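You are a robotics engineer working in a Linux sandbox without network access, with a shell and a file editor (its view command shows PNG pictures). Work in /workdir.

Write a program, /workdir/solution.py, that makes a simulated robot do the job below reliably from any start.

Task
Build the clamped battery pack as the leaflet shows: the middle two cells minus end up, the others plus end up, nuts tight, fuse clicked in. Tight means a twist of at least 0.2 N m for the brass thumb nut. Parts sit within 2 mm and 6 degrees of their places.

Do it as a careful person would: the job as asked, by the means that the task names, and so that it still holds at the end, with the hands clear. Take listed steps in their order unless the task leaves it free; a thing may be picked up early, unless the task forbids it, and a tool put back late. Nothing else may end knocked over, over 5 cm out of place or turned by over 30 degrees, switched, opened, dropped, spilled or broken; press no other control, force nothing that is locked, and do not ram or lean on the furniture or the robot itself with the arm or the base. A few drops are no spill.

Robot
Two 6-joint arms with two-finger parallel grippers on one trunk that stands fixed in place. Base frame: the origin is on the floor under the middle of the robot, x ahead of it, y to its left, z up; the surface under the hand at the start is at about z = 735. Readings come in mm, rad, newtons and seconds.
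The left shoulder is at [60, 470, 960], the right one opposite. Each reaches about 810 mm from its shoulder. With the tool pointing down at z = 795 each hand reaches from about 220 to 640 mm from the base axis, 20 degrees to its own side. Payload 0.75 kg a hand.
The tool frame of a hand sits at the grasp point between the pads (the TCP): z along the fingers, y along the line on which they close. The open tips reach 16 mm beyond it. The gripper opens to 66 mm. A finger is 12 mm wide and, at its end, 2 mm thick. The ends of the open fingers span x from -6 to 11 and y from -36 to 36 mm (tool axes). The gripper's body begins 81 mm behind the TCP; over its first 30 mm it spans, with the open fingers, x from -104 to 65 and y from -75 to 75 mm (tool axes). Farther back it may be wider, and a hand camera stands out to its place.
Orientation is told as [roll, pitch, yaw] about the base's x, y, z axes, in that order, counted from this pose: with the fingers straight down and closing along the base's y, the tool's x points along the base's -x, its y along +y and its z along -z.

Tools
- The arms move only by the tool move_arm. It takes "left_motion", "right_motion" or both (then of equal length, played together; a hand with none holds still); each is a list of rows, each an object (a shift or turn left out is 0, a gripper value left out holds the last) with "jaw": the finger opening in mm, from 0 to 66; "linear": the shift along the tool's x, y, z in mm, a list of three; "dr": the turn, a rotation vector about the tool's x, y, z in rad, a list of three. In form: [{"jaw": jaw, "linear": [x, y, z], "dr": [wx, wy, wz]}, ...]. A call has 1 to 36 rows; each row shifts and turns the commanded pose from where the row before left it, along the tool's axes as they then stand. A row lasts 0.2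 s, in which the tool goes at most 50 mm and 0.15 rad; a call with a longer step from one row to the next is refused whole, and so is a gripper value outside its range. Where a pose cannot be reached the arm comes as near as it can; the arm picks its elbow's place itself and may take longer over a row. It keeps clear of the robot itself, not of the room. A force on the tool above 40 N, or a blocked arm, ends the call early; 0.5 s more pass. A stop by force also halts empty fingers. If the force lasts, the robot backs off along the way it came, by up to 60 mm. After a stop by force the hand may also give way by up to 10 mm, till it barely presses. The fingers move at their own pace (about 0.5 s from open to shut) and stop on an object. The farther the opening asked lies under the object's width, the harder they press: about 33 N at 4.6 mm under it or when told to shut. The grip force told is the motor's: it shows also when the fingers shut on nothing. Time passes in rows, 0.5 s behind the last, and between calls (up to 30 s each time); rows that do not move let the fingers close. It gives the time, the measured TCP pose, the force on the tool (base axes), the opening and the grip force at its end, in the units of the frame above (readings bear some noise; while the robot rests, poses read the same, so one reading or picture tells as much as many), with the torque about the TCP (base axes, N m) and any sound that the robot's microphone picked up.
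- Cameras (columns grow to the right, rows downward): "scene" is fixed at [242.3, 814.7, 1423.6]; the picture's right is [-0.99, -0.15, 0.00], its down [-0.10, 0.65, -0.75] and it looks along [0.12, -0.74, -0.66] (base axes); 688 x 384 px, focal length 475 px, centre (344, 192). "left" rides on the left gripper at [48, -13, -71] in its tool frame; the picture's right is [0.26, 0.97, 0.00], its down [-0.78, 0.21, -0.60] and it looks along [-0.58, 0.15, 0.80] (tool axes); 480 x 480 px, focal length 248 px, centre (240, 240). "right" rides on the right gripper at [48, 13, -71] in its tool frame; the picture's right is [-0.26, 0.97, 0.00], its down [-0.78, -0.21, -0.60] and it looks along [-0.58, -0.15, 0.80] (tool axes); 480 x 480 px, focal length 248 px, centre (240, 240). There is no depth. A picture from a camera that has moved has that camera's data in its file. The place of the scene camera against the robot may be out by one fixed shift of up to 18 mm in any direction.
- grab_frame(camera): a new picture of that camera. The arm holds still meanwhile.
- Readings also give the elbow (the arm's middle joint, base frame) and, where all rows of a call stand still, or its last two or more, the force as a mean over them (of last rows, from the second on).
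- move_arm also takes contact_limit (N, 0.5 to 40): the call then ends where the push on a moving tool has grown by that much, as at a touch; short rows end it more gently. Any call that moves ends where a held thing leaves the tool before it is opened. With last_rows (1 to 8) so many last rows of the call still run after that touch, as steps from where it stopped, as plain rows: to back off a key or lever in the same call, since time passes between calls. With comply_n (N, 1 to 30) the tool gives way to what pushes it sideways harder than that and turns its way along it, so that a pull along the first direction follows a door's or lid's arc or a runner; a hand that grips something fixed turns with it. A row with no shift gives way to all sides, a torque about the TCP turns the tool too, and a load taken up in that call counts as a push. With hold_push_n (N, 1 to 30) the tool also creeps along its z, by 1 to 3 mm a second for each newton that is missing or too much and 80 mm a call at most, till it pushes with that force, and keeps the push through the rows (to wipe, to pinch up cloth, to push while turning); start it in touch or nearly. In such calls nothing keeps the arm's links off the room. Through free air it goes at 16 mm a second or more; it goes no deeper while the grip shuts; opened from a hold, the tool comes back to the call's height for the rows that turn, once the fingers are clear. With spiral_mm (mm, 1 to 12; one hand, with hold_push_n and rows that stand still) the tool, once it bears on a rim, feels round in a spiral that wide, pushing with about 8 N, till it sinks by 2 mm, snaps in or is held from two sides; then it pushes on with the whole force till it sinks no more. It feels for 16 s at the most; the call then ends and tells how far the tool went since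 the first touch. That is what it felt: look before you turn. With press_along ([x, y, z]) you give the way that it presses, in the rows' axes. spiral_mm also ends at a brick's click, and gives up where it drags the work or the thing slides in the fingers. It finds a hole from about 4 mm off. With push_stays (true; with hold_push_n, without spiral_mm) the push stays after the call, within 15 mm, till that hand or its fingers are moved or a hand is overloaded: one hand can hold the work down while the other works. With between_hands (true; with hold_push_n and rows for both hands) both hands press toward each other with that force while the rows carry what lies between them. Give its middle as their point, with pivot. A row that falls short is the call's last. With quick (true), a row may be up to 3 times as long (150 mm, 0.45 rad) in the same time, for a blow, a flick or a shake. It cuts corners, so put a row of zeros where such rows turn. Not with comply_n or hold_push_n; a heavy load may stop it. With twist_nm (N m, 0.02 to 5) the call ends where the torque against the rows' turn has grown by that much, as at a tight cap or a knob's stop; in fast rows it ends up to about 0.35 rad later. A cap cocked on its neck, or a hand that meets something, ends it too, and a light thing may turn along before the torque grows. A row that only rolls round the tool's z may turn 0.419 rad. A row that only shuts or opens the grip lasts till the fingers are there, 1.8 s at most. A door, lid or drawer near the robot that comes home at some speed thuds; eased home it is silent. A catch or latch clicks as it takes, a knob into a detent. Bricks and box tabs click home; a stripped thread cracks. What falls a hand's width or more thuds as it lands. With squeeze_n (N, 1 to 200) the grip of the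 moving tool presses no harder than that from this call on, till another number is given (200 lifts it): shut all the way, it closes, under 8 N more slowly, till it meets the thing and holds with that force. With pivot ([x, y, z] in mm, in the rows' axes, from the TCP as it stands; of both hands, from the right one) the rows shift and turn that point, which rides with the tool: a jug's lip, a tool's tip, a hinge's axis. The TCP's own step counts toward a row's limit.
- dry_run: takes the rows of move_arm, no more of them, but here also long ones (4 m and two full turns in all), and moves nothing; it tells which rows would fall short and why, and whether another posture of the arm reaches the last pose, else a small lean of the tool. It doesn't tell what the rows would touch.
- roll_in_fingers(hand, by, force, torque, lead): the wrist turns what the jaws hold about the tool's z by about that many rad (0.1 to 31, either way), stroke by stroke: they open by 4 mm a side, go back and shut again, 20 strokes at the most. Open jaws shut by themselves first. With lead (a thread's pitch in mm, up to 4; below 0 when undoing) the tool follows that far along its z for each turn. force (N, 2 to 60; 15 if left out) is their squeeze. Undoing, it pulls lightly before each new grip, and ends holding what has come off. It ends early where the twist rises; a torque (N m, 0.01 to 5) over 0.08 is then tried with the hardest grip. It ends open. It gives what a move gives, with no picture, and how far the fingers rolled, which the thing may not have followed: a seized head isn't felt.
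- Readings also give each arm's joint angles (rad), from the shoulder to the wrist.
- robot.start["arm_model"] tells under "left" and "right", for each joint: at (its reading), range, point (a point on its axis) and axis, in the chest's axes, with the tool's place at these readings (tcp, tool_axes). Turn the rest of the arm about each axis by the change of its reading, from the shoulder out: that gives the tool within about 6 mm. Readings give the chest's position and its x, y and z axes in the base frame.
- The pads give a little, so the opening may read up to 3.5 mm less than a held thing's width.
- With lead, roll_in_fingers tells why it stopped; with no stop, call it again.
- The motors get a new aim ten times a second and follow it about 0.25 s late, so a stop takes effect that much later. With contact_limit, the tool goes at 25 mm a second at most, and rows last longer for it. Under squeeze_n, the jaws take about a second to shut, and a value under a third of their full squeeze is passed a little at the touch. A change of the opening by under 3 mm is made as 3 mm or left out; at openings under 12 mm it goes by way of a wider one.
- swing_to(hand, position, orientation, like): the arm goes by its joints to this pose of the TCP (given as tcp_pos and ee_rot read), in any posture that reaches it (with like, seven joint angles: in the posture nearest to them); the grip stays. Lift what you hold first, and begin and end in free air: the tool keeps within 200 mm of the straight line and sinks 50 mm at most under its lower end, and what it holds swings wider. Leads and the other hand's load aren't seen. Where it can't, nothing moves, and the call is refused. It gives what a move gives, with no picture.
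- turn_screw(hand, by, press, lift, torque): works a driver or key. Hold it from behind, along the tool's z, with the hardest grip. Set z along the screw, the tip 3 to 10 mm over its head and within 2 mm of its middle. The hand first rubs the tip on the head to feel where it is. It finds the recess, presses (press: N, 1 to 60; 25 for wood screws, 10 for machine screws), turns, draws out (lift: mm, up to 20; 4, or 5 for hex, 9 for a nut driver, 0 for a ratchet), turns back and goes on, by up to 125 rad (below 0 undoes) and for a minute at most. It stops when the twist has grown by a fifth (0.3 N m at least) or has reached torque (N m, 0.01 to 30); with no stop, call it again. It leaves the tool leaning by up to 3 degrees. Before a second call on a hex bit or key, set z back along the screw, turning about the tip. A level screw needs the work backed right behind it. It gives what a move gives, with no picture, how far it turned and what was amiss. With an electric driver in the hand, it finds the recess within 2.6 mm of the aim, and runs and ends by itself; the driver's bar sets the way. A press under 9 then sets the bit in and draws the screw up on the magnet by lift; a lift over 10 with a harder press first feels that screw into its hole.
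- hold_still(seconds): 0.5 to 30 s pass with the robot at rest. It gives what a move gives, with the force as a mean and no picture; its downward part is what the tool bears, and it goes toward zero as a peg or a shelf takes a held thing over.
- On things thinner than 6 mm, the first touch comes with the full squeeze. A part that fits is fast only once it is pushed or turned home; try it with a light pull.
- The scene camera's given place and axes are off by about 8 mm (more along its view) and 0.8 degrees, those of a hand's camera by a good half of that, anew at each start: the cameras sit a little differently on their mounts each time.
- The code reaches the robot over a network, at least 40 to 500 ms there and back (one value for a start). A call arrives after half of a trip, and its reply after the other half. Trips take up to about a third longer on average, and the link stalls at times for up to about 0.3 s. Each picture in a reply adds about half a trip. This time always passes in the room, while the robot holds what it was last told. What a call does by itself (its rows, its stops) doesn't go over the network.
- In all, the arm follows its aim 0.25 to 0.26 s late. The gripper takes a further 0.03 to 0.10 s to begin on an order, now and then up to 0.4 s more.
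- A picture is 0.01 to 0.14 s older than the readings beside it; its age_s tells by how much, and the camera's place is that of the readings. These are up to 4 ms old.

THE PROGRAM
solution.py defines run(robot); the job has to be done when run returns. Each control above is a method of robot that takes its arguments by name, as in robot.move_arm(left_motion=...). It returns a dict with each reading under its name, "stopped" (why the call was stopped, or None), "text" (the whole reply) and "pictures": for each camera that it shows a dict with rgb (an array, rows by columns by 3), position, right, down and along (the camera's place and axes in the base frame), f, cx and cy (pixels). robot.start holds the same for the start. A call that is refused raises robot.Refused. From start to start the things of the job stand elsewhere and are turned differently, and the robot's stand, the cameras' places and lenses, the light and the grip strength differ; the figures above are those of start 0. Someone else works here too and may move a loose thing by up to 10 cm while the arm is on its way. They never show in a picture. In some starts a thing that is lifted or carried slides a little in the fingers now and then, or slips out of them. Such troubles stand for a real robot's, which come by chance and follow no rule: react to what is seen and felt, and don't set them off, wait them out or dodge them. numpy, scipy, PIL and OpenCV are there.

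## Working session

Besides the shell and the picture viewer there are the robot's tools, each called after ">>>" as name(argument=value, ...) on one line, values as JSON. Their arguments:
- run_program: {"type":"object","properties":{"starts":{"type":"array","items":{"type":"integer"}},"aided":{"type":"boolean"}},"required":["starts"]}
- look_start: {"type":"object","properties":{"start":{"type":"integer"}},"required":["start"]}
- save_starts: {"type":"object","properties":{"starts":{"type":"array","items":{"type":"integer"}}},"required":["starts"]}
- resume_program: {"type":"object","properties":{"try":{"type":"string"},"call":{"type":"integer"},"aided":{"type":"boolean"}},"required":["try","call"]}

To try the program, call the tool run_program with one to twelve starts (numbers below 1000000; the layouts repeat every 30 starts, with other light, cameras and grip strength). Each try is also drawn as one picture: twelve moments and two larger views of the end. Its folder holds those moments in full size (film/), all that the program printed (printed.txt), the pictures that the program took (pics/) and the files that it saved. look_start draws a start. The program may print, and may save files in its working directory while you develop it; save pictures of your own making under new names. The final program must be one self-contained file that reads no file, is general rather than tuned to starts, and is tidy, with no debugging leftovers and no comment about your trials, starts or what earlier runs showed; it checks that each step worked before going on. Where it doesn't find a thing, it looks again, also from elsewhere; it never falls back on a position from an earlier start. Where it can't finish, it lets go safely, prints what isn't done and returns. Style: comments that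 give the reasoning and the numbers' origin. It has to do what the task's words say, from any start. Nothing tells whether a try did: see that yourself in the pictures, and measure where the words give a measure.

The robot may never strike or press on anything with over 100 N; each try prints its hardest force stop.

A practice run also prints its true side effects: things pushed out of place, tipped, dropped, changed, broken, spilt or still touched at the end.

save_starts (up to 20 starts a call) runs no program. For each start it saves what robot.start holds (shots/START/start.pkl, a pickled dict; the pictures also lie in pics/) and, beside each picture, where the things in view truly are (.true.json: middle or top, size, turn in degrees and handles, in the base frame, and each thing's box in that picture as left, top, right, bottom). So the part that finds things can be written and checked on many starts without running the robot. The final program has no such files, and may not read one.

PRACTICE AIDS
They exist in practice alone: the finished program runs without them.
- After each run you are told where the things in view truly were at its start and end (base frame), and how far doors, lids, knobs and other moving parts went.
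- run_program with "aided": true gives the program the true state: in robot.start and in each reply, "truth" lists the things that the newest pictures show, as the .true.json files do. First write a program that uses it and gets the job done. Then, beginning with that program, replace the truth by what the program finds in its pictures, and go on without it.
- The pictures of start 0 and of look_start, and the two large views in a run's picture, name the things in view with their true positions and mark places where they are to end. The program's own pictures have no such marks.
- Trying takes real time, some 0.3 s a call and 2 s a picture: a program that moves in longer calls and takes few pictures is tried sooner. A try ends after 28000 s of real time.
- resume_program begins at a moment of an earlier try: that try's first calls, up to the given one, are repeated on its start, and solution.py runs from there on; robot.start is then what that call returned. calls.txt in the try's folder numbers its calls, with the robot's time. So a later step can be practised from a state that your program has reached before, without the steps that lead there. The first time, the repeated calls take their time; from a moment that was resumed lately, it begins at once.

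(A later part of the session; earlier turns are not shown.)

```bash
cd /workdir && wc src/*.py && cat src/g_steps.py
```

```text
    81    310   2447 src/a_geom.py
   242   1611  12531 src/b_arm.py
   260   1999  14262 src/c_shapes.py
   362   2762  21310 src/d_vision.py
   199   1258  10411 src/e_world.py
   246   2012  14341 src/f_plan.py
   563   3473  28361 src/g_steps.py
  1953  13425 103663 total


# ---------------------------------------------------------------------------
# The job.
# ---------------------------------------------------------------------------
class Task:
    """One part to build in: its seat in the pack, and the height of the rim or the rods' tips that it has to pass."""

    def __init__(self, words, shape, seat, rim):
        self.words, self.shape, self.seat = words, shape, seat
        self.on_rods = shape in (*SLABS, SLEEVE, NUT)
        bottom = carry(seat, shape.skin)[:, 2].min()
        self.gate = rim - bottom                                    # so high over its seat it must be lined up
        self.rise = max(self.gate + 32, ROD_TOP + 22 - bottom)      # from here up it is clear of the pack

    def takes(self, thing):
        """Whether this loose thing will do.  A cell is not turned over: two of the six stand minus end up."""
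        return thing.shape is self.shape and thing.seat is None and thing.pose[2, 2] * self.seat[2, 2] > -0.5


CLAMPED = 91.0     # the top of the terminal plate, which the nuts bear on
THREAD = 6.0       # a nut slips onto its rod till it is so far over that
LEAD = 1.0         # and then goes down by this much a turn
TWIST = 0.33       # N m: the 0.2 that the task asks, and room for the error of the reading
STROKE = 4.4       # the roll of the wrist in one stroke, well within its range
# The leaflet's steps.  Each seat's height is the sum of the parts under it.
TASKS = [
    Task('narrow plate into the base', NARROW, flat(-24, 0, 10), 12),
    Task('wide plate into the base', WIDE, flat(12, 0, 10), 12),
    Task('lower frame', LOWER, flat(0, 0, 14), ROD_TOP),
    *(Task('cell, minus end up', CELL, flat(x, y, 14) @ END_OVER_END, 26) for x, y in SLOTS if x == 0),
    *(Task('cell, plus end up', CELL, flat(x, y, 14), 26) for x, y in SLOTS if x != 0),
    *(Task('sleeve', SLEEVE, flat(x, 0, 26), ROD_TOP) for x in (-ROD_X, ROD_X)),
    Task('upper frame', UPPER, flat(0, 0, 72), ROD_TOP),
    Task('wide plate into the upper frame', WIDE, flat(-12, 0, 79), 81),
    Task('narrow plate into the upper frame', NARROW, flat(24, 0, 79), 81),
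    Task('terminal plate', TERMINAL, flat(0, 0, 83), ROD_TOP),
    *(Task('nut', NUT, flat(x, 0, CLAMPED + THREAD), ROD_TOP) for x in (-ROD_X, ROD_X)),
    Task('fuse', FUSE, flat(0, 0, 92), 102),
]
# How far a thing may sit from where it is believed to in the fingers: along x, along z, and turned about y.
AS_TAKEN = (1.7, 0.7, 0.015)       # it still stands at its known height
AS_CARRIED = (0.3, 3.3, 0.09)      # it can have slid down or tipped
AFTER_A_SLIP = (2.5, 4.1, 0.15)
# Where a part that does not go in is tried next: again at the middle, then on two rings round it.
SEARCH = [(0, 0), (0, 0), *circle(0.9)[::3], *circle(1.7)[1::2]]


def looking(x, y, z, yaw, lean):
    """Hand pose whose camera looks toward `yaw`, with the fingers leaning that way; angles in degrees."""
    return pose((x, y, z), rot(Z * yaw * DEG) @ rot(-Y * lean * DEG) @ POINT_DOWN)


PARKED = {'left': looking(310, 470, 980, 0, -10), 'right': looking(310, -470, 980, 0, -10)}
# These cover the bench from two sides at least, and vary every joint for the sake of the calibration.
SURVEY = {'left': [(300, 400, 950, 0, -10), (470, 380, 940, -10, -10), (440, 150, 940, -25, -8), (290, 130, 950, -20, -10),
                   (380, 90, 930, 50, -5), (400, 250, 930, -110, 0), (520, 120, 930, -50, 12)],
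          'right': [(300, -260, 950, 0, -10), (420, -100, 940, 20, 0), (290, -40, 950, 15, -8), (340, -40, 930, 95, 0),
                    (370, 40, 920, 60, 18), (480, -30, 920, 45, 18), (400, -100, 920, -45, 0)]}


class Job:
    def __init__(self, robot):
        self.robot = robot
        self.arms = [Arm(robot, 'left'), Arm(robot, 'right')]
        self.world = World(self.arms)
        self.built = []          # the things in the pack, from the base up
        self.pack = None         # the pack's pose

    # ----- moving and looking -----

    def look(self, arm):
        if arm.held:
            arm.held.pose = arm.hand @ arm.held.grip
        return View(self.robot.grab_frame(camera=arm.side)['pictures'][arm.side], arm)

    def travel(self, arm, hand, jaw=None):
        """Go to a pose by a clear way, with the other arm parked."""
        for other in self.arms:
            if other is not arm and norm((other.hand - PARKED[other.side])[:3, 3]) > 40:
                other.follow(route(self.world, other, PARKED[other.side]))
        if jaw is not None and abs(jaw - arm.jaw) < 1:
            jaw = None
        arm.command = None       # over thousands of rows the summed command drifts, so it is set anew
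        if not arm.follow(route(self.world, arm, hand), jaw=jaw):
            raise Trouble(f'the {arm.side} arm was stopped on its way')

    def survey(self):
        """Learn where the cameras and the hands truly are, and find all the parts."""
        world, views = self.world, []
        for arm in self.arms:
            arm.jump(arm.joints_for(PARKED[arm.side]))
        for arm in self.arms:
            self.travel(arm, looking(*SURVEY[arm.side][0]))
            fingers = []
            for jaw in (20, 35, 50):
                arm.grip(jaw)
                fingers.append(self.look(arm))
            arm.mount = find_mount(fingers, arm.sign)
            own = []
            for place in SURVEY[arm.side]:
                self.travel(arm, looking(*place), WIDEST)
                own.append(self.look(arm))
            arm.wood = find_wood(own)
            views += own
        world.find_bearings(views)
        for shape in COUNTS:
            world.discover(shape, views)
            if shape in (TERMINAL, CELL, FUSE):
                world.calibrate()
        world.chart(views)
        for shape in COUNTS:
            if shape in world.missing():
                self.search(shape)

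    def views_of(self, point, count=2):
        """Pictures of a point on the bench from 170 mm off, from sides as different as can be had."""
        point = np.append(point[:2], TABLE)
        hands = np.array([looking(*point, *angles) @ pose((20, 0, -170)) for angles in grid(range(0, 360, 30), [0, 15, 30])])
        arm = min(self.arms, key=lambda arm: np.sort(strain(arm, hands))[4])
        costs, points = strain(arm, hands), np.vstack([self.world.solids(None), self.world.relief])
        costs += [(30 - room(arm, hand, WIDEST, points)) / 3 for hand in hands]
        views = []
        while len(views) < count and costs.min() < np.inf:
            hand = hands[costs.argmin()]
            self.travel(arm, hand, WIDEST)
            views.append(self.look(arm))
            costs += 3 * (1 + hands[:, :3, 0] @ hand[:3, 0]) ** 2
        return views

    def searching(self, likely):
        """Pictures from round a likely point, then from all over the bench."""
        points = sorted(grid([340, 520], [-220, -40, 140, 320]), key=lambda point: norm(point - likely[:2]))
        return (self.views_of(point) for point in [likely] + points)

    def search(self, shape):
        """Look until all things of a shape are known again."""
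        for views in self.searching(self.world.last_seen.get(shape, (420, 100))):
            self.world.review(views)
            if shape not in self.world.missing():
                return
        raise Trouble(f'a {shape.name} is nowhere to be seen')

    def find_pack(self):
        """Measure the pack's pose anew.  Someone may have shifted it, but is taken not to have turned it round."""
        deck, height = self.deck, self.deck.seat[2, 3]
        usual = next(stance for stance in STANCES if stance.shape is deck.shape)
        raised = Stance(deck.shape, usual.rests, [(name, z + height, *rest) for name, z, *rest in usual.pattern])
        loose = [thing for thing in self.world.things if thing.seat is None]
        for views in self.searching(self.pack[:3, 3]):
            fits = []
            for view in views:
                for pack in [self.pack] + view.candidates(raised, loose)[:4]:
                    pack = pack @ EITHER_WAY[int(pack[:3, 0] @ self.pack[:3, 0] < 0)]
                    others = [(thing.shape, pack @ thing.seat) for thing in self.built if thing is not deck]
                    fits.append(view.sight(deck.shape, pack @ deck.seat, 10, 1.5, blockers=others))
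            fit = best_of(fit for fit in fits if good(fit, 0.7, 0.25))
            if fit:
                return self.move_pack(fit.pose @ inv(deck.seat))
        raise Trouble('the pack is nowhere to be seen')
< truncated lines 204-306 >
...k = self.world, self.deck
        blockers = world.blockers(deck, deck.pose)
        if span:
            fit = world.sight(view, deck, span, sink=1.5)
        else:
            fit = view.refine(deck.shape, deck.pose, spread(0.7, (0.003, 0.003, 0.006)), blockers)
        if not good(fit, 0.65, 0.15):
            return False
        self.move_pack(fit.pose @ inv(deck.seat))
        if on_rods and deck.shape is not BASE:      # the frames have 0.6 mm of play on the rods
            blockers = [(thing.shape, thing.pose) for thing in self.built[1:] + [view.arm.held] if thing]
            fit = view.refine(RODS, self.pack, spread((0.5, 0.5, 0.2), (0.001, 0.001, 0.008)), blockers)
            if good(fit, 0.5, 0.02):
                self.move_pack(fit.pose)
        return True

    def vantage(self, view, hand):
        """A pose near this one from which the pack shows well past the fingers and what they hold."""
        arm, deck = view.arm, self.deck
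        mount = inv(arm.hand) @ view.camera

        def worth(at):
            camera = inv(at @ mount)
            others = [(thing.shape, camera @ thing.pose) for thing in self.built if thing is not deck]
            others.append((arm.held.shape, inv(mount) @ arm.held.grip))
            weights = view.outline(deck.shape, camera @ deck.pose, others)[3]
            return min(weights.sum(), 220) - 0.6 * norm((at - hand)[:3, 3]) if arm.reaches(at, 0.02) else -np.inf

        across = [-90, -60, -30, 0, 30, 60, 90]
        return max(pose(grid(across, across, [0])) @ hand, key=worth)

    def aim(self, arm, task, span=None):
        """See in one picture how the thing is held and where the pack stands.  Tells which of the two it showed."""
        view = self.look(arm)
        return self.check_held(view), self.sight_pack(view, task.on_rods, span)

    def miss(self, thing, at=None):
        """How far a thing's middle is from its seat, in the pack's axes."""
        return carry(inv(self.pack) @ (thing.pose if at is None else at), thing.shape.middle) - carry(thing.seat, thing.shape.middle)

    def build_in(self, task, thing, move):
        """Bring the held thing to its seat and let go of it there."""
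        arm = move.arm
        thing.seat = inv(self.pack) @ move.end

        def over(height, aside=(0, 0)):
            """The hand's pose that holds the thing so high over its seat.  A plate levels itself as it drops."""
            grip = pose(thing.grip[:3, 3], inv(move.grip)[:3, :3]) if task.shape in PLATES else thing.grip
            return self.pack @ pose((*aside, height)) @ thing.seat @ inv(grip)

        view = self.look(arm)
        seen_before = self.check_held(view)
        self.travel(arm, self.vantage(view, drawn_in(arm, over(task.rise))))
        seen, pack_seen = self.aim(arm, task, 8)
        if not pack_seen:
            raise Trouble('the pack is not where it was')
        if not (seen or seen_before) or not arm.reaches(np.array([over(0), over(task.gate + 8)]), -0.01).all():
            raise Trouble(f'the {task.shape.name} sits askew in the fingers')
        arm.line(drawn_in(arm, over(task.rise)), 15)
        arm.line(over(task.gate + 30))
        self.aim(arm, task)
        if task.shape in PLATES:
            self.lay(arm, task, over)
        else:
            (self.plug if task.shape is FUSE else self.insert)(arm, task, over)
            self.let_go(arm)
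        arm.line(pose(Z * 45) @ arm.hand, 6)
        seated = self.shows_seated(self.look(arm), task, thing)
        self.raise_hands()
        if not seated:
            raise Trouble(f'the {task.shape.name} does not show in its seat')

    def raise_hands(self):
        """Raise a hand that is at the pack till it and its load are clear of the rods and the fuse."""
        for arm in self.arms:
            lowest = carry(arm.hand @ arm.held.grip, arm.held.shape.skin)[:, 2].min() if arm.held else arm.hand[2, 3]
            if lowest < TABLE + ROD_TOP + 25 and norm((arm.hand - self.pack)[:2, 3]) < 110:
                arm.line(drawn_in(arm, pose(Z * (TABLE + ROD_TOP + 30 - lowest)) @ arm.hand), 6)

    def shows_seated(self, view, task, thing):
        """Whether a picture shows the thing in its seat.  If so, it is part of the pack from now on."""
        self.sight_pack(view, task.on_rods, 4)
        seat = self.pack @ thing.seat
        fit = view.sight(thing.shape, seat, 3, 2.5, 0.03, self.world.blockers(thing, seat))
        self.check_seated(task, thing, fit)
        # One picture tells the height to 2 mm or so; a part that is hung up stands 7 mm high or more.
        if not good(fit, 0.6, 0.2) or norm(self.miss(thing, fit.pose) / (3, 3, 4)) > 1:
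            return False
        self.built.append(thing)
        self.move_pack(self.pack)
        return True

    def check_seated(self, task, thing, fit):
        pass

    def lay(self, arm, task, over):
        """Let a plate drop the last few mm into its pocket, which has 1 mm of play all round.

        Touching the ridge with it would drag the light base along.
        """
        plate = arm.held
        for _ in range(4):
            for _ in range(4):
                arm.land(over(4.5), 0.45, 1.5, tries=6)
                self.aim(arm, task)
                if np.abs(self.miss(plate)[:2]).max() < 0.5:
                    break
            grip = plate.grip
            self.let_go(arm)
            view = self.look(arm)
            self.sight_pack(view, False, 3)
            fit = view.sight(plate.shape, self.pack @ plate.seat, 3, 0.15, 0.003, self.world.blockers(plate, plate.pose))
            self.check_seated(task, plate, fit)
            if not good(fit, 0.5, 0.3):
                break
            if np.abs(self.miss(plate, fit.pose)[:2]).max() < 0.85:
                return
            # It lies with one edge on the ridge.  Take it again, with the fingertips just over that.
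            plate.pose, plate.grip = pose(Z) @ fit.pose, grip
            arm.land(over(1.3, self.miss(plate)[:2]), 1.5, 0.6)
            arm.grip(0)
            arm.held, plate.grip = plate, pose((*(inv(arm.hand) @ plate.pose)[:3, 3] * (1, 0, 1),), grip[:3, :3])
            self.check_held(self.look(arm), (1.7, 1.0, 0.05))
        raise Trouble(f'the {plate.shape.name} does not lie in its pocket')

    def insert(self, arm, task, over):
        """Lower the held thing into its hole or over the rods.  Where it is stopped, lift it and try beside."""
        for aside in SEARCH:
            arm.land(over(task.gate + 3, aside), 0.7, 2)
            if self.sink(arm, task, lambda height: over(height, aside)):
                return
            arm.line(over(task.gate + 8), 6)
            self.aim(arm, task)
        raise Trouble(f'the {task.shape.name} does not go in')

    def plug(self, arm, task, over):
        """Set the fuse's blades into the slot and push, harder each time, till it clicks."""
        for aside in SEARCH:
            for _ in range(3):
                arm.land(over(task.gate + 3, aside), 0.5, 2, tries=6)
                self.aim(arm, task)
                if norm(self.miss(arm.held)[:2] - aside) < 0.6:
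                    break
            arm.line(over(task.gate - 6, aside), 3)
            rest = arm.joints
            for force in (5, 10, 16, 22, 28):       # push fits take 24 N at most
                arm.push(rest, -Z * force)
                clicked = 'click' in arm.heard
                self.note(arm, force, over)
                if clicked:
                    break
            arm.push(arm.joints, np.zeros(3))
            if clicked:
                return
            arm.line(over(task.gate + 8), 6)
            self.aim(arm, task)
        raise Trouble('the fuse does not click in')

    def sink(self, arm, task, over):
        """Go down to the seat in stages, so that a jam builds up no more than about 15 N.  Tells whether it got there."""
        levels = np.linspace(max(task.gate - 4.5, 0), -1, int(task.gate / 9) + 2)
        for level in levels:
            arm.line(over(level), 3.5)
            short = (arm.hand - over(max(level, 0)))[2, 3]
            # The arm bends under a load, so its readings show only part of the way that it falls short.
            if short + max(arm.force[2] - 4, 0) / 3 * (level > 2) > (3 if level in levels[[0, -1]] else 4.5):
                return False
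            if level == levels[0] and task.shape in SLABS:       # stopped on one rod only, it tips in the fingers
                self.check_held(self.look(arm))
                if angle_between(arm.held.pose[:3, 2], self.pack[:3, 2]) > 3 * DEG:
                    return False
        return True

    def choose(self, task):
        """A thing for a task, a move for it, and whether that ends in the pack or on the way there."""
        if task.shape in self.world.missing():
            self.search(task.shape)
        world, seat, rise = self.world, self.pack @ task.seat, task.gate + 30
        things = [thing for thing in world.things if task.takes(thing)]
        nearest, options = min(things, key=lambda thing: norm(thing.middle - seat[:3, 3])), []
        least = lambda: min((move.cost for _, move, _ in options), default=np.inf)
        # Where no hand gets square to a thing, the fingers come askew and turn it as they close.
        for skew, cost in ((0, 0), (10, 5), (-10, 5), (20, 12), (-20, 12)):
            for thing, final in [(thing, True) for thing in things] + [(nearest, False)]:
                if least() > cost + (1 if final else RELAY_COST + 3):
                    start = pose(thing.middle, rot(Z * skew * DEG)) @ pose(-thing.middle) @ thing.pose
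                    move = (plan_move if final else plan_relay)(world, thing, start, seat, rise)
                    if move:
                        move.cost += cost
                        options.append((thing, move, final))
        if not options:
            raise Trouble(f'no hand can take the {task.shape.name}')
        return min(options, key=lambda option: option[1].cost)

    def recover(self, thing, arm, task=None):
        """After any trouble: get the hand free, and learn where the thing and the pack now are."""
        near_pack = self.built and norm((arm.hand - self.pack)[:2, 3]) < 110
        if arm.held and not arm.holds():
            thing.pose, thing.grip, arm.held = arm.hand @ thing.grip, None, None
        if near_pack:
            self.raise_hands()
        if arm.held:
            thing.seat = None
            self.put_down(arm)
        else:
            self.world.forget(thing)
        if self.built:
            self.find_pack()
        if thing.seat is not None:      # it may be in its seat after all, or have fallen into it
            if near_pack and any(self.shows_seated(view, task, thing) for view in self.views_of(self.pack[:3, 3], 3)):
                self.world.things.append(thing)
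            else:
                thing.seat = None

    def attempt(self, thing, move, task=None):
        """Take a thing, and either build it in for a task or set it down elsewhere."""
        try:
            if self.pick(thing, move):
                self.build_in(task, thing, move) if task else self.set_down(thing, move)
        except Trouble as trouble:
            print(f'Trouble: {trouble}.')
            self.recover(thing, move.arm, task)

    def do(self, task):
        for _ in range(8):
            thing, move, final = self.choose(task)
            self.attempt(thing, move, task if final else None)
            if thing in self.built:
                return
        raise Trouble(f'the {task.shape.name} could not be built in')

    def place_base(self):
        """Bring the base to where both hands can work on it."""
        for _ in range(5):
            if BASE in self.world.missing():
                self.search(BASE)
            base = self.world.all(BASE)[0]
            move = plan_site(self.world, base, TASKS)
            if not move:
                self.world.touch(base)
                base.seat, self.built, self.pack = pose(), [base], base.pose
                return
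            self.attempt(base, move)
        raise Trouble('the base could not be moved within reach')

    # ----- the nuts -----

    def turn(self, nut, angle, push, piece, limit):
        """Turn a nut by one stroke of the wrist, as Arm.twist does.  Gives the angle and the twist as they ended."""
        arm = min(self.arms, key=lambda arm: norm(nut.middle - shoulder(arm.sign)))

        def wound_up(height):
            """The hand round the nut, so much above its usual grip, with the wrist rolled back."""
            at, grip = pose(Z * height) @ nut.pose, GRIPS[NUT].hands[0, 0]
            return at @ flat(0, 0, 0, STROKE / 2 - arm.sign * arm.joints_for(at @ grip)[5]) @ grip

        try:
            if norm((arm.hand - wound_up(0))[:3, 3]) < 25:       # it is there from the last stroke
                arm.follow(sweep([arm.joints, arm.joints_for(wound_up(15))]))
            else:
                self.raise_hands()
                self.travel(arm, wound_up(HOVER), opening(NUT_WIDTH))
            if not self.sight_pack(self.look(arm), False, 6):
                raise Trouble('the pack is not where it was')
            arm.land(wound_up(4.5), 0.7, 1.2)       # high on the rim, as the pads slide down it a little
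            arm.grip(0)
            if abs(arm.jaw - NUT_WIDTH + 1) > 3:
                raise Trouble('the fingers have missed the nut')
            turned, felt = arm.twist(min(angle, STROKE), push, piece, limit)
            arm.grip(opening(NUT_WIDTH))
            arm.line(pose(Z * 10) @ arm.hand, 5)
        except Trouble as trouble:
            print(f'Trouble: {trouble}.')
            arm.grip(opening(NUT_WIDTH))
            self.raise_hands()
            self.find_pack()
            return 0, 0
        nut.seat[2, 3] = max(nut.seat[2, 3] - LEAD * turned / (2 * math.pi), CLAMPED)
        self.move_pack(self.pack)
        return turned, felt

    def tighten(self):
        """Run both nuts down, then tighten them by turns: one alone would tip the terminal plate.

        Only its friction on the bench keeps the pack from turning along, so the hand presses it down.
        """
        nuts = [thing for thing in self.built if thing.shape is NUT]
        for nut in nuts:
            for _ in range(16):
                angle = (nut.seat[2, 3] - CLAMPED) / LEAD * 2 * math.pi
                if angle > 0.5:
                    self.turn(nut, angle, 10, 0.7, 0.22)
        # Once a nut bears, its twist grows by 0.1 N m in 0.2 rad.  It is tight if a fresh grip hardly turns it.
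        tight = 0
        for stroke, limit in enumerate([TWIST] * 14 + [TWIST - 0.06] * 8):       # weak fingers slip before the first
            turned, felt = self.turn(nuts[stroke % 2], 2, 24, 0.2, limit)
            tight = tight + 1 if felt > limit and turned < 0.7 else 0
            if tight == 2:
                break
        self.raise_hands()
        return tight == 2
```

```bash
cd /workdir && cat src/a_geom.py src/b_arm.py
```

```text
import functools
import math

import cv2
import numpy as np
from scipy.spatial import ConvexHull
from scipy.spatial.transform import Rotation

# ---------------------------------------------------------------------------
# Geometry.  Lengths are in mm, angles in rad, poses are 4 x 4 matrices.
# ---------------------------------------------------------------------------
DEG = math.pi / 180
X, Y, Z = np.eye(3)
TABLE = 735.0                              # height of the bench, from the task
BENCH = (200, 760), (-440, 640)            # the stretch of it, in x and y, that is searched
POINT_DOWN = np.diag([-1.0, 1.0, -1.0])    # the tool's axes at roll = pitch = yaw = 0
norm, inv = np.linalg.norm, np.linalg.inv


def rot(vector):
    return cv2.Rodrigues(np.asarray(vector, float))[0]


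def rotvec(matrix):
    return Rotation.from_matrix(matrix[..., :3, :3]).as_rotvec()


def pose(place=(0, 0, 0), axes=np.eye(3)):
    """A pose, or an array of them where place or axes have leading axes."""
    out = np.zeros(np.broadcast_shapes(np.shape(place)[:-1], axes.shape[:-2]) + (4, 4))
    out[..., :3, :3], out[..., :3, 3], out[..., 3, 3] = axes, place, 1
    return out


def flat(x, y, z=0.0, yaw=0.0):
    """Pose of a thing that stands level."""
    return pose((x, y, z), rot(Z * yaw))


def carry(frame, points):
    return np.asarray(points, float) @ frame[:3, :3].T + frame[:3, 3]


def step(six):
    """Pose of a shift (first three numbers) and a turn (last three)."""
    return pose(six[:3], rot(six[3:]))


def unstep(frame):
    return np.concatenate([frame[..., :3, 3], rotvec(frame)], -1)


def yaw_of(frame):
    return math.atan2(frame[1, 0], frame[0, 0])


def wrap(angle):
    return (angle + math.pi) % (2 * math.pi) - math.pi


def unit(vector):
    return vector / np.maximum(norm(vector, axis=-1, keepdims=True), 1e-9)


def grid(*axes):
    """All combinations of the values, one to a row."""
    return np.stack(np.meshgrid(*axes, indexing='ij'), -1).reshape(-1, len(axes)).astype(float)


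def angle_between(a, b):
    return math.acos(np.clip(unit(a) @ unit(b), -1, 1))


def between(a, b, share):
    """The pose that lies this share of the way from a to b."""
    return a @ step(unstep(inv(a) @ b) * share)


def spread(shift, turn):
    """Information matrix of a pose known to these standard deviations (one or three each)."""
    return np.diag(1 / np.r_[np.broadcast_to(shift, 3), np.broadcast_to(turn, 3)] ** 2)


# ---------------------------------------------------------------------------
# Arms.  Link lengths and joint ranges are those of robot.start["arm_model"].
# The "hand" frame has the tool's axes, with its origin midway between the
# very ends of the fingertips, because those are what has to be placed.
# ---------------------------------------------------------------------------
UPPER_ARM, ELBOW_OFFSET, FOREARM, WRIST_TO_TCP = 300.0, 60.0, 300.0, 199.8
LINK_TO_TOOL = np.array([[0, 0, 1], [0, 1, 0], [-1, 0, 0.0]])
JOINT_LOW = np.array([-3.0, -1.75, 0.36, -1.6, 0.25, -2.85])   # elbow bent, wrist not straight
JOINT_HIGH = np.array([3.0, 1.205, 3.0, 1.6, 2.1, 2.85])
STIFFNESS = np.array([150, 265, 400, 63, 100, 10.4])         # N m for each rad that a joint trails its command
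TCP_TO_HAND = pose((3.3, 0, 15.7))
WIDEST = 66.0
# What the readings leave out, and about how large it is: six joint offsets, the shoulder's
# shift, the roll axis' shift, and the camera's turn about the fingertips.
ERROR_SPREAD = np.array([0.01, 0.02, 0.02, 0.04, 0.04, 0.04, 3, 3, 3, 0.5, 0.5, 0.004, 0.004, 0.004])


def about(axis, angle):
    """Rotations about one coordinate axis, for an array of angles."""
    out = np.zeros(np.shape(angle) + (3, 3))
    i, j = (axis + 1) % 3, (axis + 2) % 3
    out[..., axis, axis] = 1
    out[..., i, i] = out[..., j, j] = np.cos(angle)
    out[..., j, i] = np.sin(angle)
    out[..., i, j] = -np.sin(angle)
    return out


def shoulder(sign):
    return np.array([60.0, 470.0 * sign, 960.0])


def tcp_pose(place, angles):
    return pose(place, Rotation.from_euler('xyz', angles).as_matrix() @ POINT_DOWN)


def forward(joints, sign):
    """TCP poses and elbow places for joint angles (any leading axes)."""
    q = np.moveaxis(joints, -1, 0)
    axes = about(2, -sign * q[0]) @ about(1, q[1])
    elbow = shoulder(sign) + axes @ [ELBOW_OFFSET, 0, UPPER_ARM]
    axes = axes @ about(1, q[2] - math.pi / 2)
    wrist = elbow + axes[..., 0] * FOREARM
    axes = axes @ about(0, -sign * q[3]) @ about(1, q[4]) @ about(0, -sign * q[5])
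    return pose(wrist + axes[..., 0] * WRIST_TO_TCP, axes @ LINK_TO_TOOL), elbow


def inverse(tcp, sign):
    """Elbow-up joint angles for TCP poses.  Out of reach, the elbow comes out straight."""
    wrist = tcp[..., :3, 3] - WRIST_TO_TCP * tcp[..., :3, 2] - shoulder(sign)
    bearing = np.arctan2(wrist[..., 1], wrist[..., 0])
    span, upper = norm(wrist, axis=-1), math.hypot(UPPER_ARM, ELBOW_OFFSET)
    kink = math.atan2(ELBOW_OFFSET, UPPER_ARM)
    rise = np.arccos(np.clip((upper ** 2 + span ** 2 - FOREARM ** 2) / (2 * upper * span), -1, 1))
    bend = np.arccos(np.clip((span ** 2 - upper ** 2 - FOREARM ** 2) / (2 * upper * FOREARM), -1, 1))
    lift, fold = np.arccos(wrist[..., 2] / span) - rise - kink, bend + kink
    forearm = about(2, bearing) @ about(1, lift + fold - math.pi / 2)
    rest = np.swapaxes(forearm, -1, -2) @ tcp[..., :3, :3] @ LINK_TO_TOOL.T
    return np.stack([-sign * bearing, lift, fold,
                     -sign * np.arctan2(rest[..., 1, 0], -rest[..., 2, 0]),
                     np.arccos(np.clip(rest[..., 0, 0], -1, 1)),
                     -sign * np.arctan2(rest[..., 0, 1], rest[..., 0, 2])], -1)


def jacobian(function, values, nudge=1e-6):
    middle = function(values)
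    return middle, np.array([function(values + e) - middle for e in np.eye(len(values)) * nudge]).T / nudge


class Trouble(Exception):
    """A step did not go as planned."""


class Arm:
    """One arm: where its hand truly is, and moves that allow for the joints' friction."""

    def __init__(self, robot, side):
        self.robot, self.side, self.sign = robot, side, 1 if side == 'left' else -1
        self.errors = np.zeros(len(ERROR_SPREAD))
        self.mount = None            # the camera's pose in the hand frame
        self.wood = np.zeros(3)      # the bench's colour in that camera
        self.held = None             # the thing in the fingers
        self.clasp = 0.0             # their opening when they took it
        self.command = None          # the TCP pose last commanded, None where that is not known
        self.read(robot.start)

    def read(self, reply):
        """Take in a reply.  The rounded joint angles are refined with the TCP and elbow readings."""
        get = lambda name: np.array(reply[f'{self.side}_{name}'], float)
        told = get('joint angles')[[0, 1, 3, 4, 5, 6]]
        tcp = tcp_pose(get('tcp_pos'), get('ee_rot'))

        def misfit(joints):
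            at, elbow = forward(joints, self.sign)
            off = unstep(inv(tcp) @ at)
            return np.r_[off[:3] / 0.1, (elbow - get('elbow')) / 0.1, off[3:] / 7e-4, (joints - told) / 7e-4]

        off, slope = jacobian(misfit, told)
        self.joints = told - np.linalg.lstsq(slope, off, rcond=None)[0]
        self.jaw, self.force, self.torque = float(get('gripper_width')), get('ft_force'), get('wrist_torque')
        self.text, self.heard = reply['text'], reply.get('heard') or ''

    def hand_at(self, joints, errors=None):
        errors = self.errors if errors is None else errors
        tcp = forward(joints + errors[:6], self.sign)[0]
        return pose(errors[6:9]) @ tcp @ pose((*errors[9:11], 0)) @ TCP_TO_HAND

    def camera_at(self, joints, errors):
        return self.hand_at(joints, errors) @ pose(axes=rot(errors[11:])) @ self.mount

    def joints_for(self, hands):
        tcp = pose(-self.errors[6:9]) @ hands @ inv(pose((*self.errors[9:11], 0)) @ TCP_TO_HAND)
        return inverse(tcp, self.sign) - self.errors[:6]

    def reaches(self, hands, margin=0.0):
        joints = self.joints_for(hands)
        return ((joints > JOINT_LOW + margin) & (joints < JOINT_HIGH - margin)).all(-1)

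    @property
    def hand(self):
        return self.hand_at(self.joints)

    def lag(self, joints, way):
        """How far each joint rests from its command after moving the given way (-1 to 1).

        Measured in free air: a sag under gravity, and a friction band that at
        the shoulder grows with the wrist's distance from it.
        """
        tcp = forward(joints, self.sign)[0]
        out = norm((tcp[:3, 3] - WRIST_TO_TCP * tcp[:3, 2] - shoulder(self.sign))[:2])
        sag = np.array([0, 0.054 * out - 0.5, 8.5, 0, -0.8, 0])
        band = np.array([2.4, 0.026 * out + 9.5, 9.0, 2.2, 4.5, 3.0])
        return (sag - band * way) / 1000

    def jump(self, joints):
        """Swing to these joint angles, which also makes the commanded pose known."""
        tcp = forward(joints, self.sign)[0]
        place, turn = tcp[:3, 3].round(1), Rotation.from_matrix(tcp[:3, :3] @ POINT_DOWN).as_euler('xyz').round(3)
        try:
            self.read(self.robot.swing_to(hand=self.side, position=place.tolist(), orientation=turn.tolist(),
                                          like=np.insert(joints, 2, 0).tolist()))
            self.command = tcp_pose(place, turn)
        except self.robot.Refused:       # the reading is then the best guess at it
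            self.command = forward(self.joints, self.sign)[0]

    def play(self, commands, jaw=None, **options):
        """Command these joint angles row by row.  Tells whether all rows ran."""
        if self.command is None:
            self.jump(self.joints - self.lag(self.joints, 0))      # this leaves the arm where it is
        rows = []
        for tcp in forward(np.array(commands), self.sign)[0]:
            move = unstep(inv(self.command) @ tcp)
            for left in range(int(max(norm(move[:3]) / 48, norm(move[3:]) / 0.145)) + 1, 0, -1):   # a row's limits
                # The robot takes rows to 0.1 mm and 0.1 mrad; summing just those keeps the command exact.
                move = unstep(inv(self.command) @ tcp) / left
                move = np.r_[move[:3].round(1), move[3:].round(4)]
                self.command = self.command @ step(move)
                rows.append({'linear': move[:3].tolist(), 'dr': move[3:].tolist()})
        if jaw is not None:
            rows[0]['jaw'] = float(jaw)
        for first in range(0, len(rows), 36):
            reply = self.robot.move_arm(**{f'{self.side}_motion': rows[first:first + 36]}, **options)
            self.read(reply)
            if reply['stopped']:
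                self.command = None
                raise Trouble(f'the {self.side} arm {reply["stopped"]}')
            if self.held and not self.holds():
                raise Trouble(f'the {self.held.shape.name} has slipped out of the fingers')
            if 'out of reach' in self.text or 'would meet' in self.text:
                self.command = None
                return False
        return True

    def holds(self):
        """Whether the fingers, which are told to shut, still stand as far apart as when they took their load."""
        return self.held is not None and self.jaw > self.clasp - 3

    def follow(self, path, **options):
        """Go through these joint angles, each commanded with the lag that its way there brings."""
        path = np.vstack([self.joints, path])
        # Under a milliradian or so a joint does better to stay where it is stuck.
        ways = np.tanh(np.diff(path, axis=0) * min(len(path) - 1, 6) / 1e-3)
        commands = [q - self.lag(q, way) for q, way in zip(path[1:], ways)]
        # A first row takes up most of the friction, or the lighter joints would set off before the shoulder.
        return self.play([path[0] - self.lag(path[0], 0.7 * ways[0])] + commands, **options)

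    def straight(self, start, end, pace):
        """Joint angles along a straight move of the hand, by `pace` mm a row."""
        move = unstep(inv(start) @ end)
        count = int(max(norm(move[:3]) / pace, norm(move[3:]) / 0.1)) + 1
        return self.joints_for(np.array([between(start, end, (i + 1) / count) for i in range(count)]))

    def line(self, hand, pace=10.0, **options):
        return self.follow(self.straight(self.hand, hand, pace), **options)

    def land(self, hand, aside, tall, back=Z * 7, tries=4):
        """Come to rest within `aside` mm of a pose sideways and `tall` mm in height.

        The joints stick about a millimetre off, anew each time, so a poor landing is simply done again.
        """
        aim = hand
        for attempt in range(tries):
            above = pose(back) @ aim
            self.follow(np.vstack([self.straight(self.hand, above, 10), self.straight(above, aim, 4)]))
            off = self.hand[:3, 3] - hand[:3, 3]
            if norm(off[:2]) < aside * (1 + attempt / 8) and abs(off[2]) < tall * (1 + attempt / 8):
                return True
            aim = pose(-np.clip(off, -3, 3) / (attempt + 2)) @ aim       # allow for the mean miss so far
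        return False

    def push(self, rest, force):
        """Change over to pushing with a force (base axes), where the hand is held up at the joint angles `rest`.

        A command straight ahead would bend the soft arm and drag the work sideways, so each joint is given its own torque.
        """
        give = force @ jacobian(lambda joints: self.hand_at(joints)[:3, 3], rest)[1] / 1000 / STIFFNESS
        command = rest + give - self.lag(rest, np.tanh(give / 0.005))
        self.play(np.linspace(rest if self.command is None else inverse(self.command, self.sign), command, 7)[1:])
        return command

    def twist(self, angle, push, piece, limit):
        """Push down and roll the wrist clockwise, piece by piece, by an angle or till the twist reaches a limit.

        Gives the angle and the twist as they ended.
        """
        rest, roll = self.joints, np.eye(6)[5] * -self.sign
        command = self.push(rest, -Z * push)
        for rolls in np.array_split(np.linspace(0, angle, math.ceil(angle / piece) * 5 + 1)[1:], math.ceil(angle / piece)):
            self.play(command + np.r_[rolls, rolls[-1], rolls[-1]][:, None] * roll)      # it is read at rest
            moved = np.diff(forward(np.array([rest, self.joints]), self.sign)[0][:, :3, 3], axis=0)[0]
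            # Fingers that have slid down rub on what is under them, and that is no twist of the thing's.
            felt = self.torque[2] if moved[2] > -6.5 else 0
            if felt > limit or moved[2] < -6.5 or norm(moved[:2]) > 5:
                break
        turned = (self.joints - rest) @ roll
        self.push(self.joints, np.zeros(3))       # else the hand would drop as the fingers open
        return turned, felt

    def grip(self, jaw, **options):
        self.read(self.robot.move_arm(**{f'{self.side}_motion': [{'jaw': float(jaw)}]}, **options))
```

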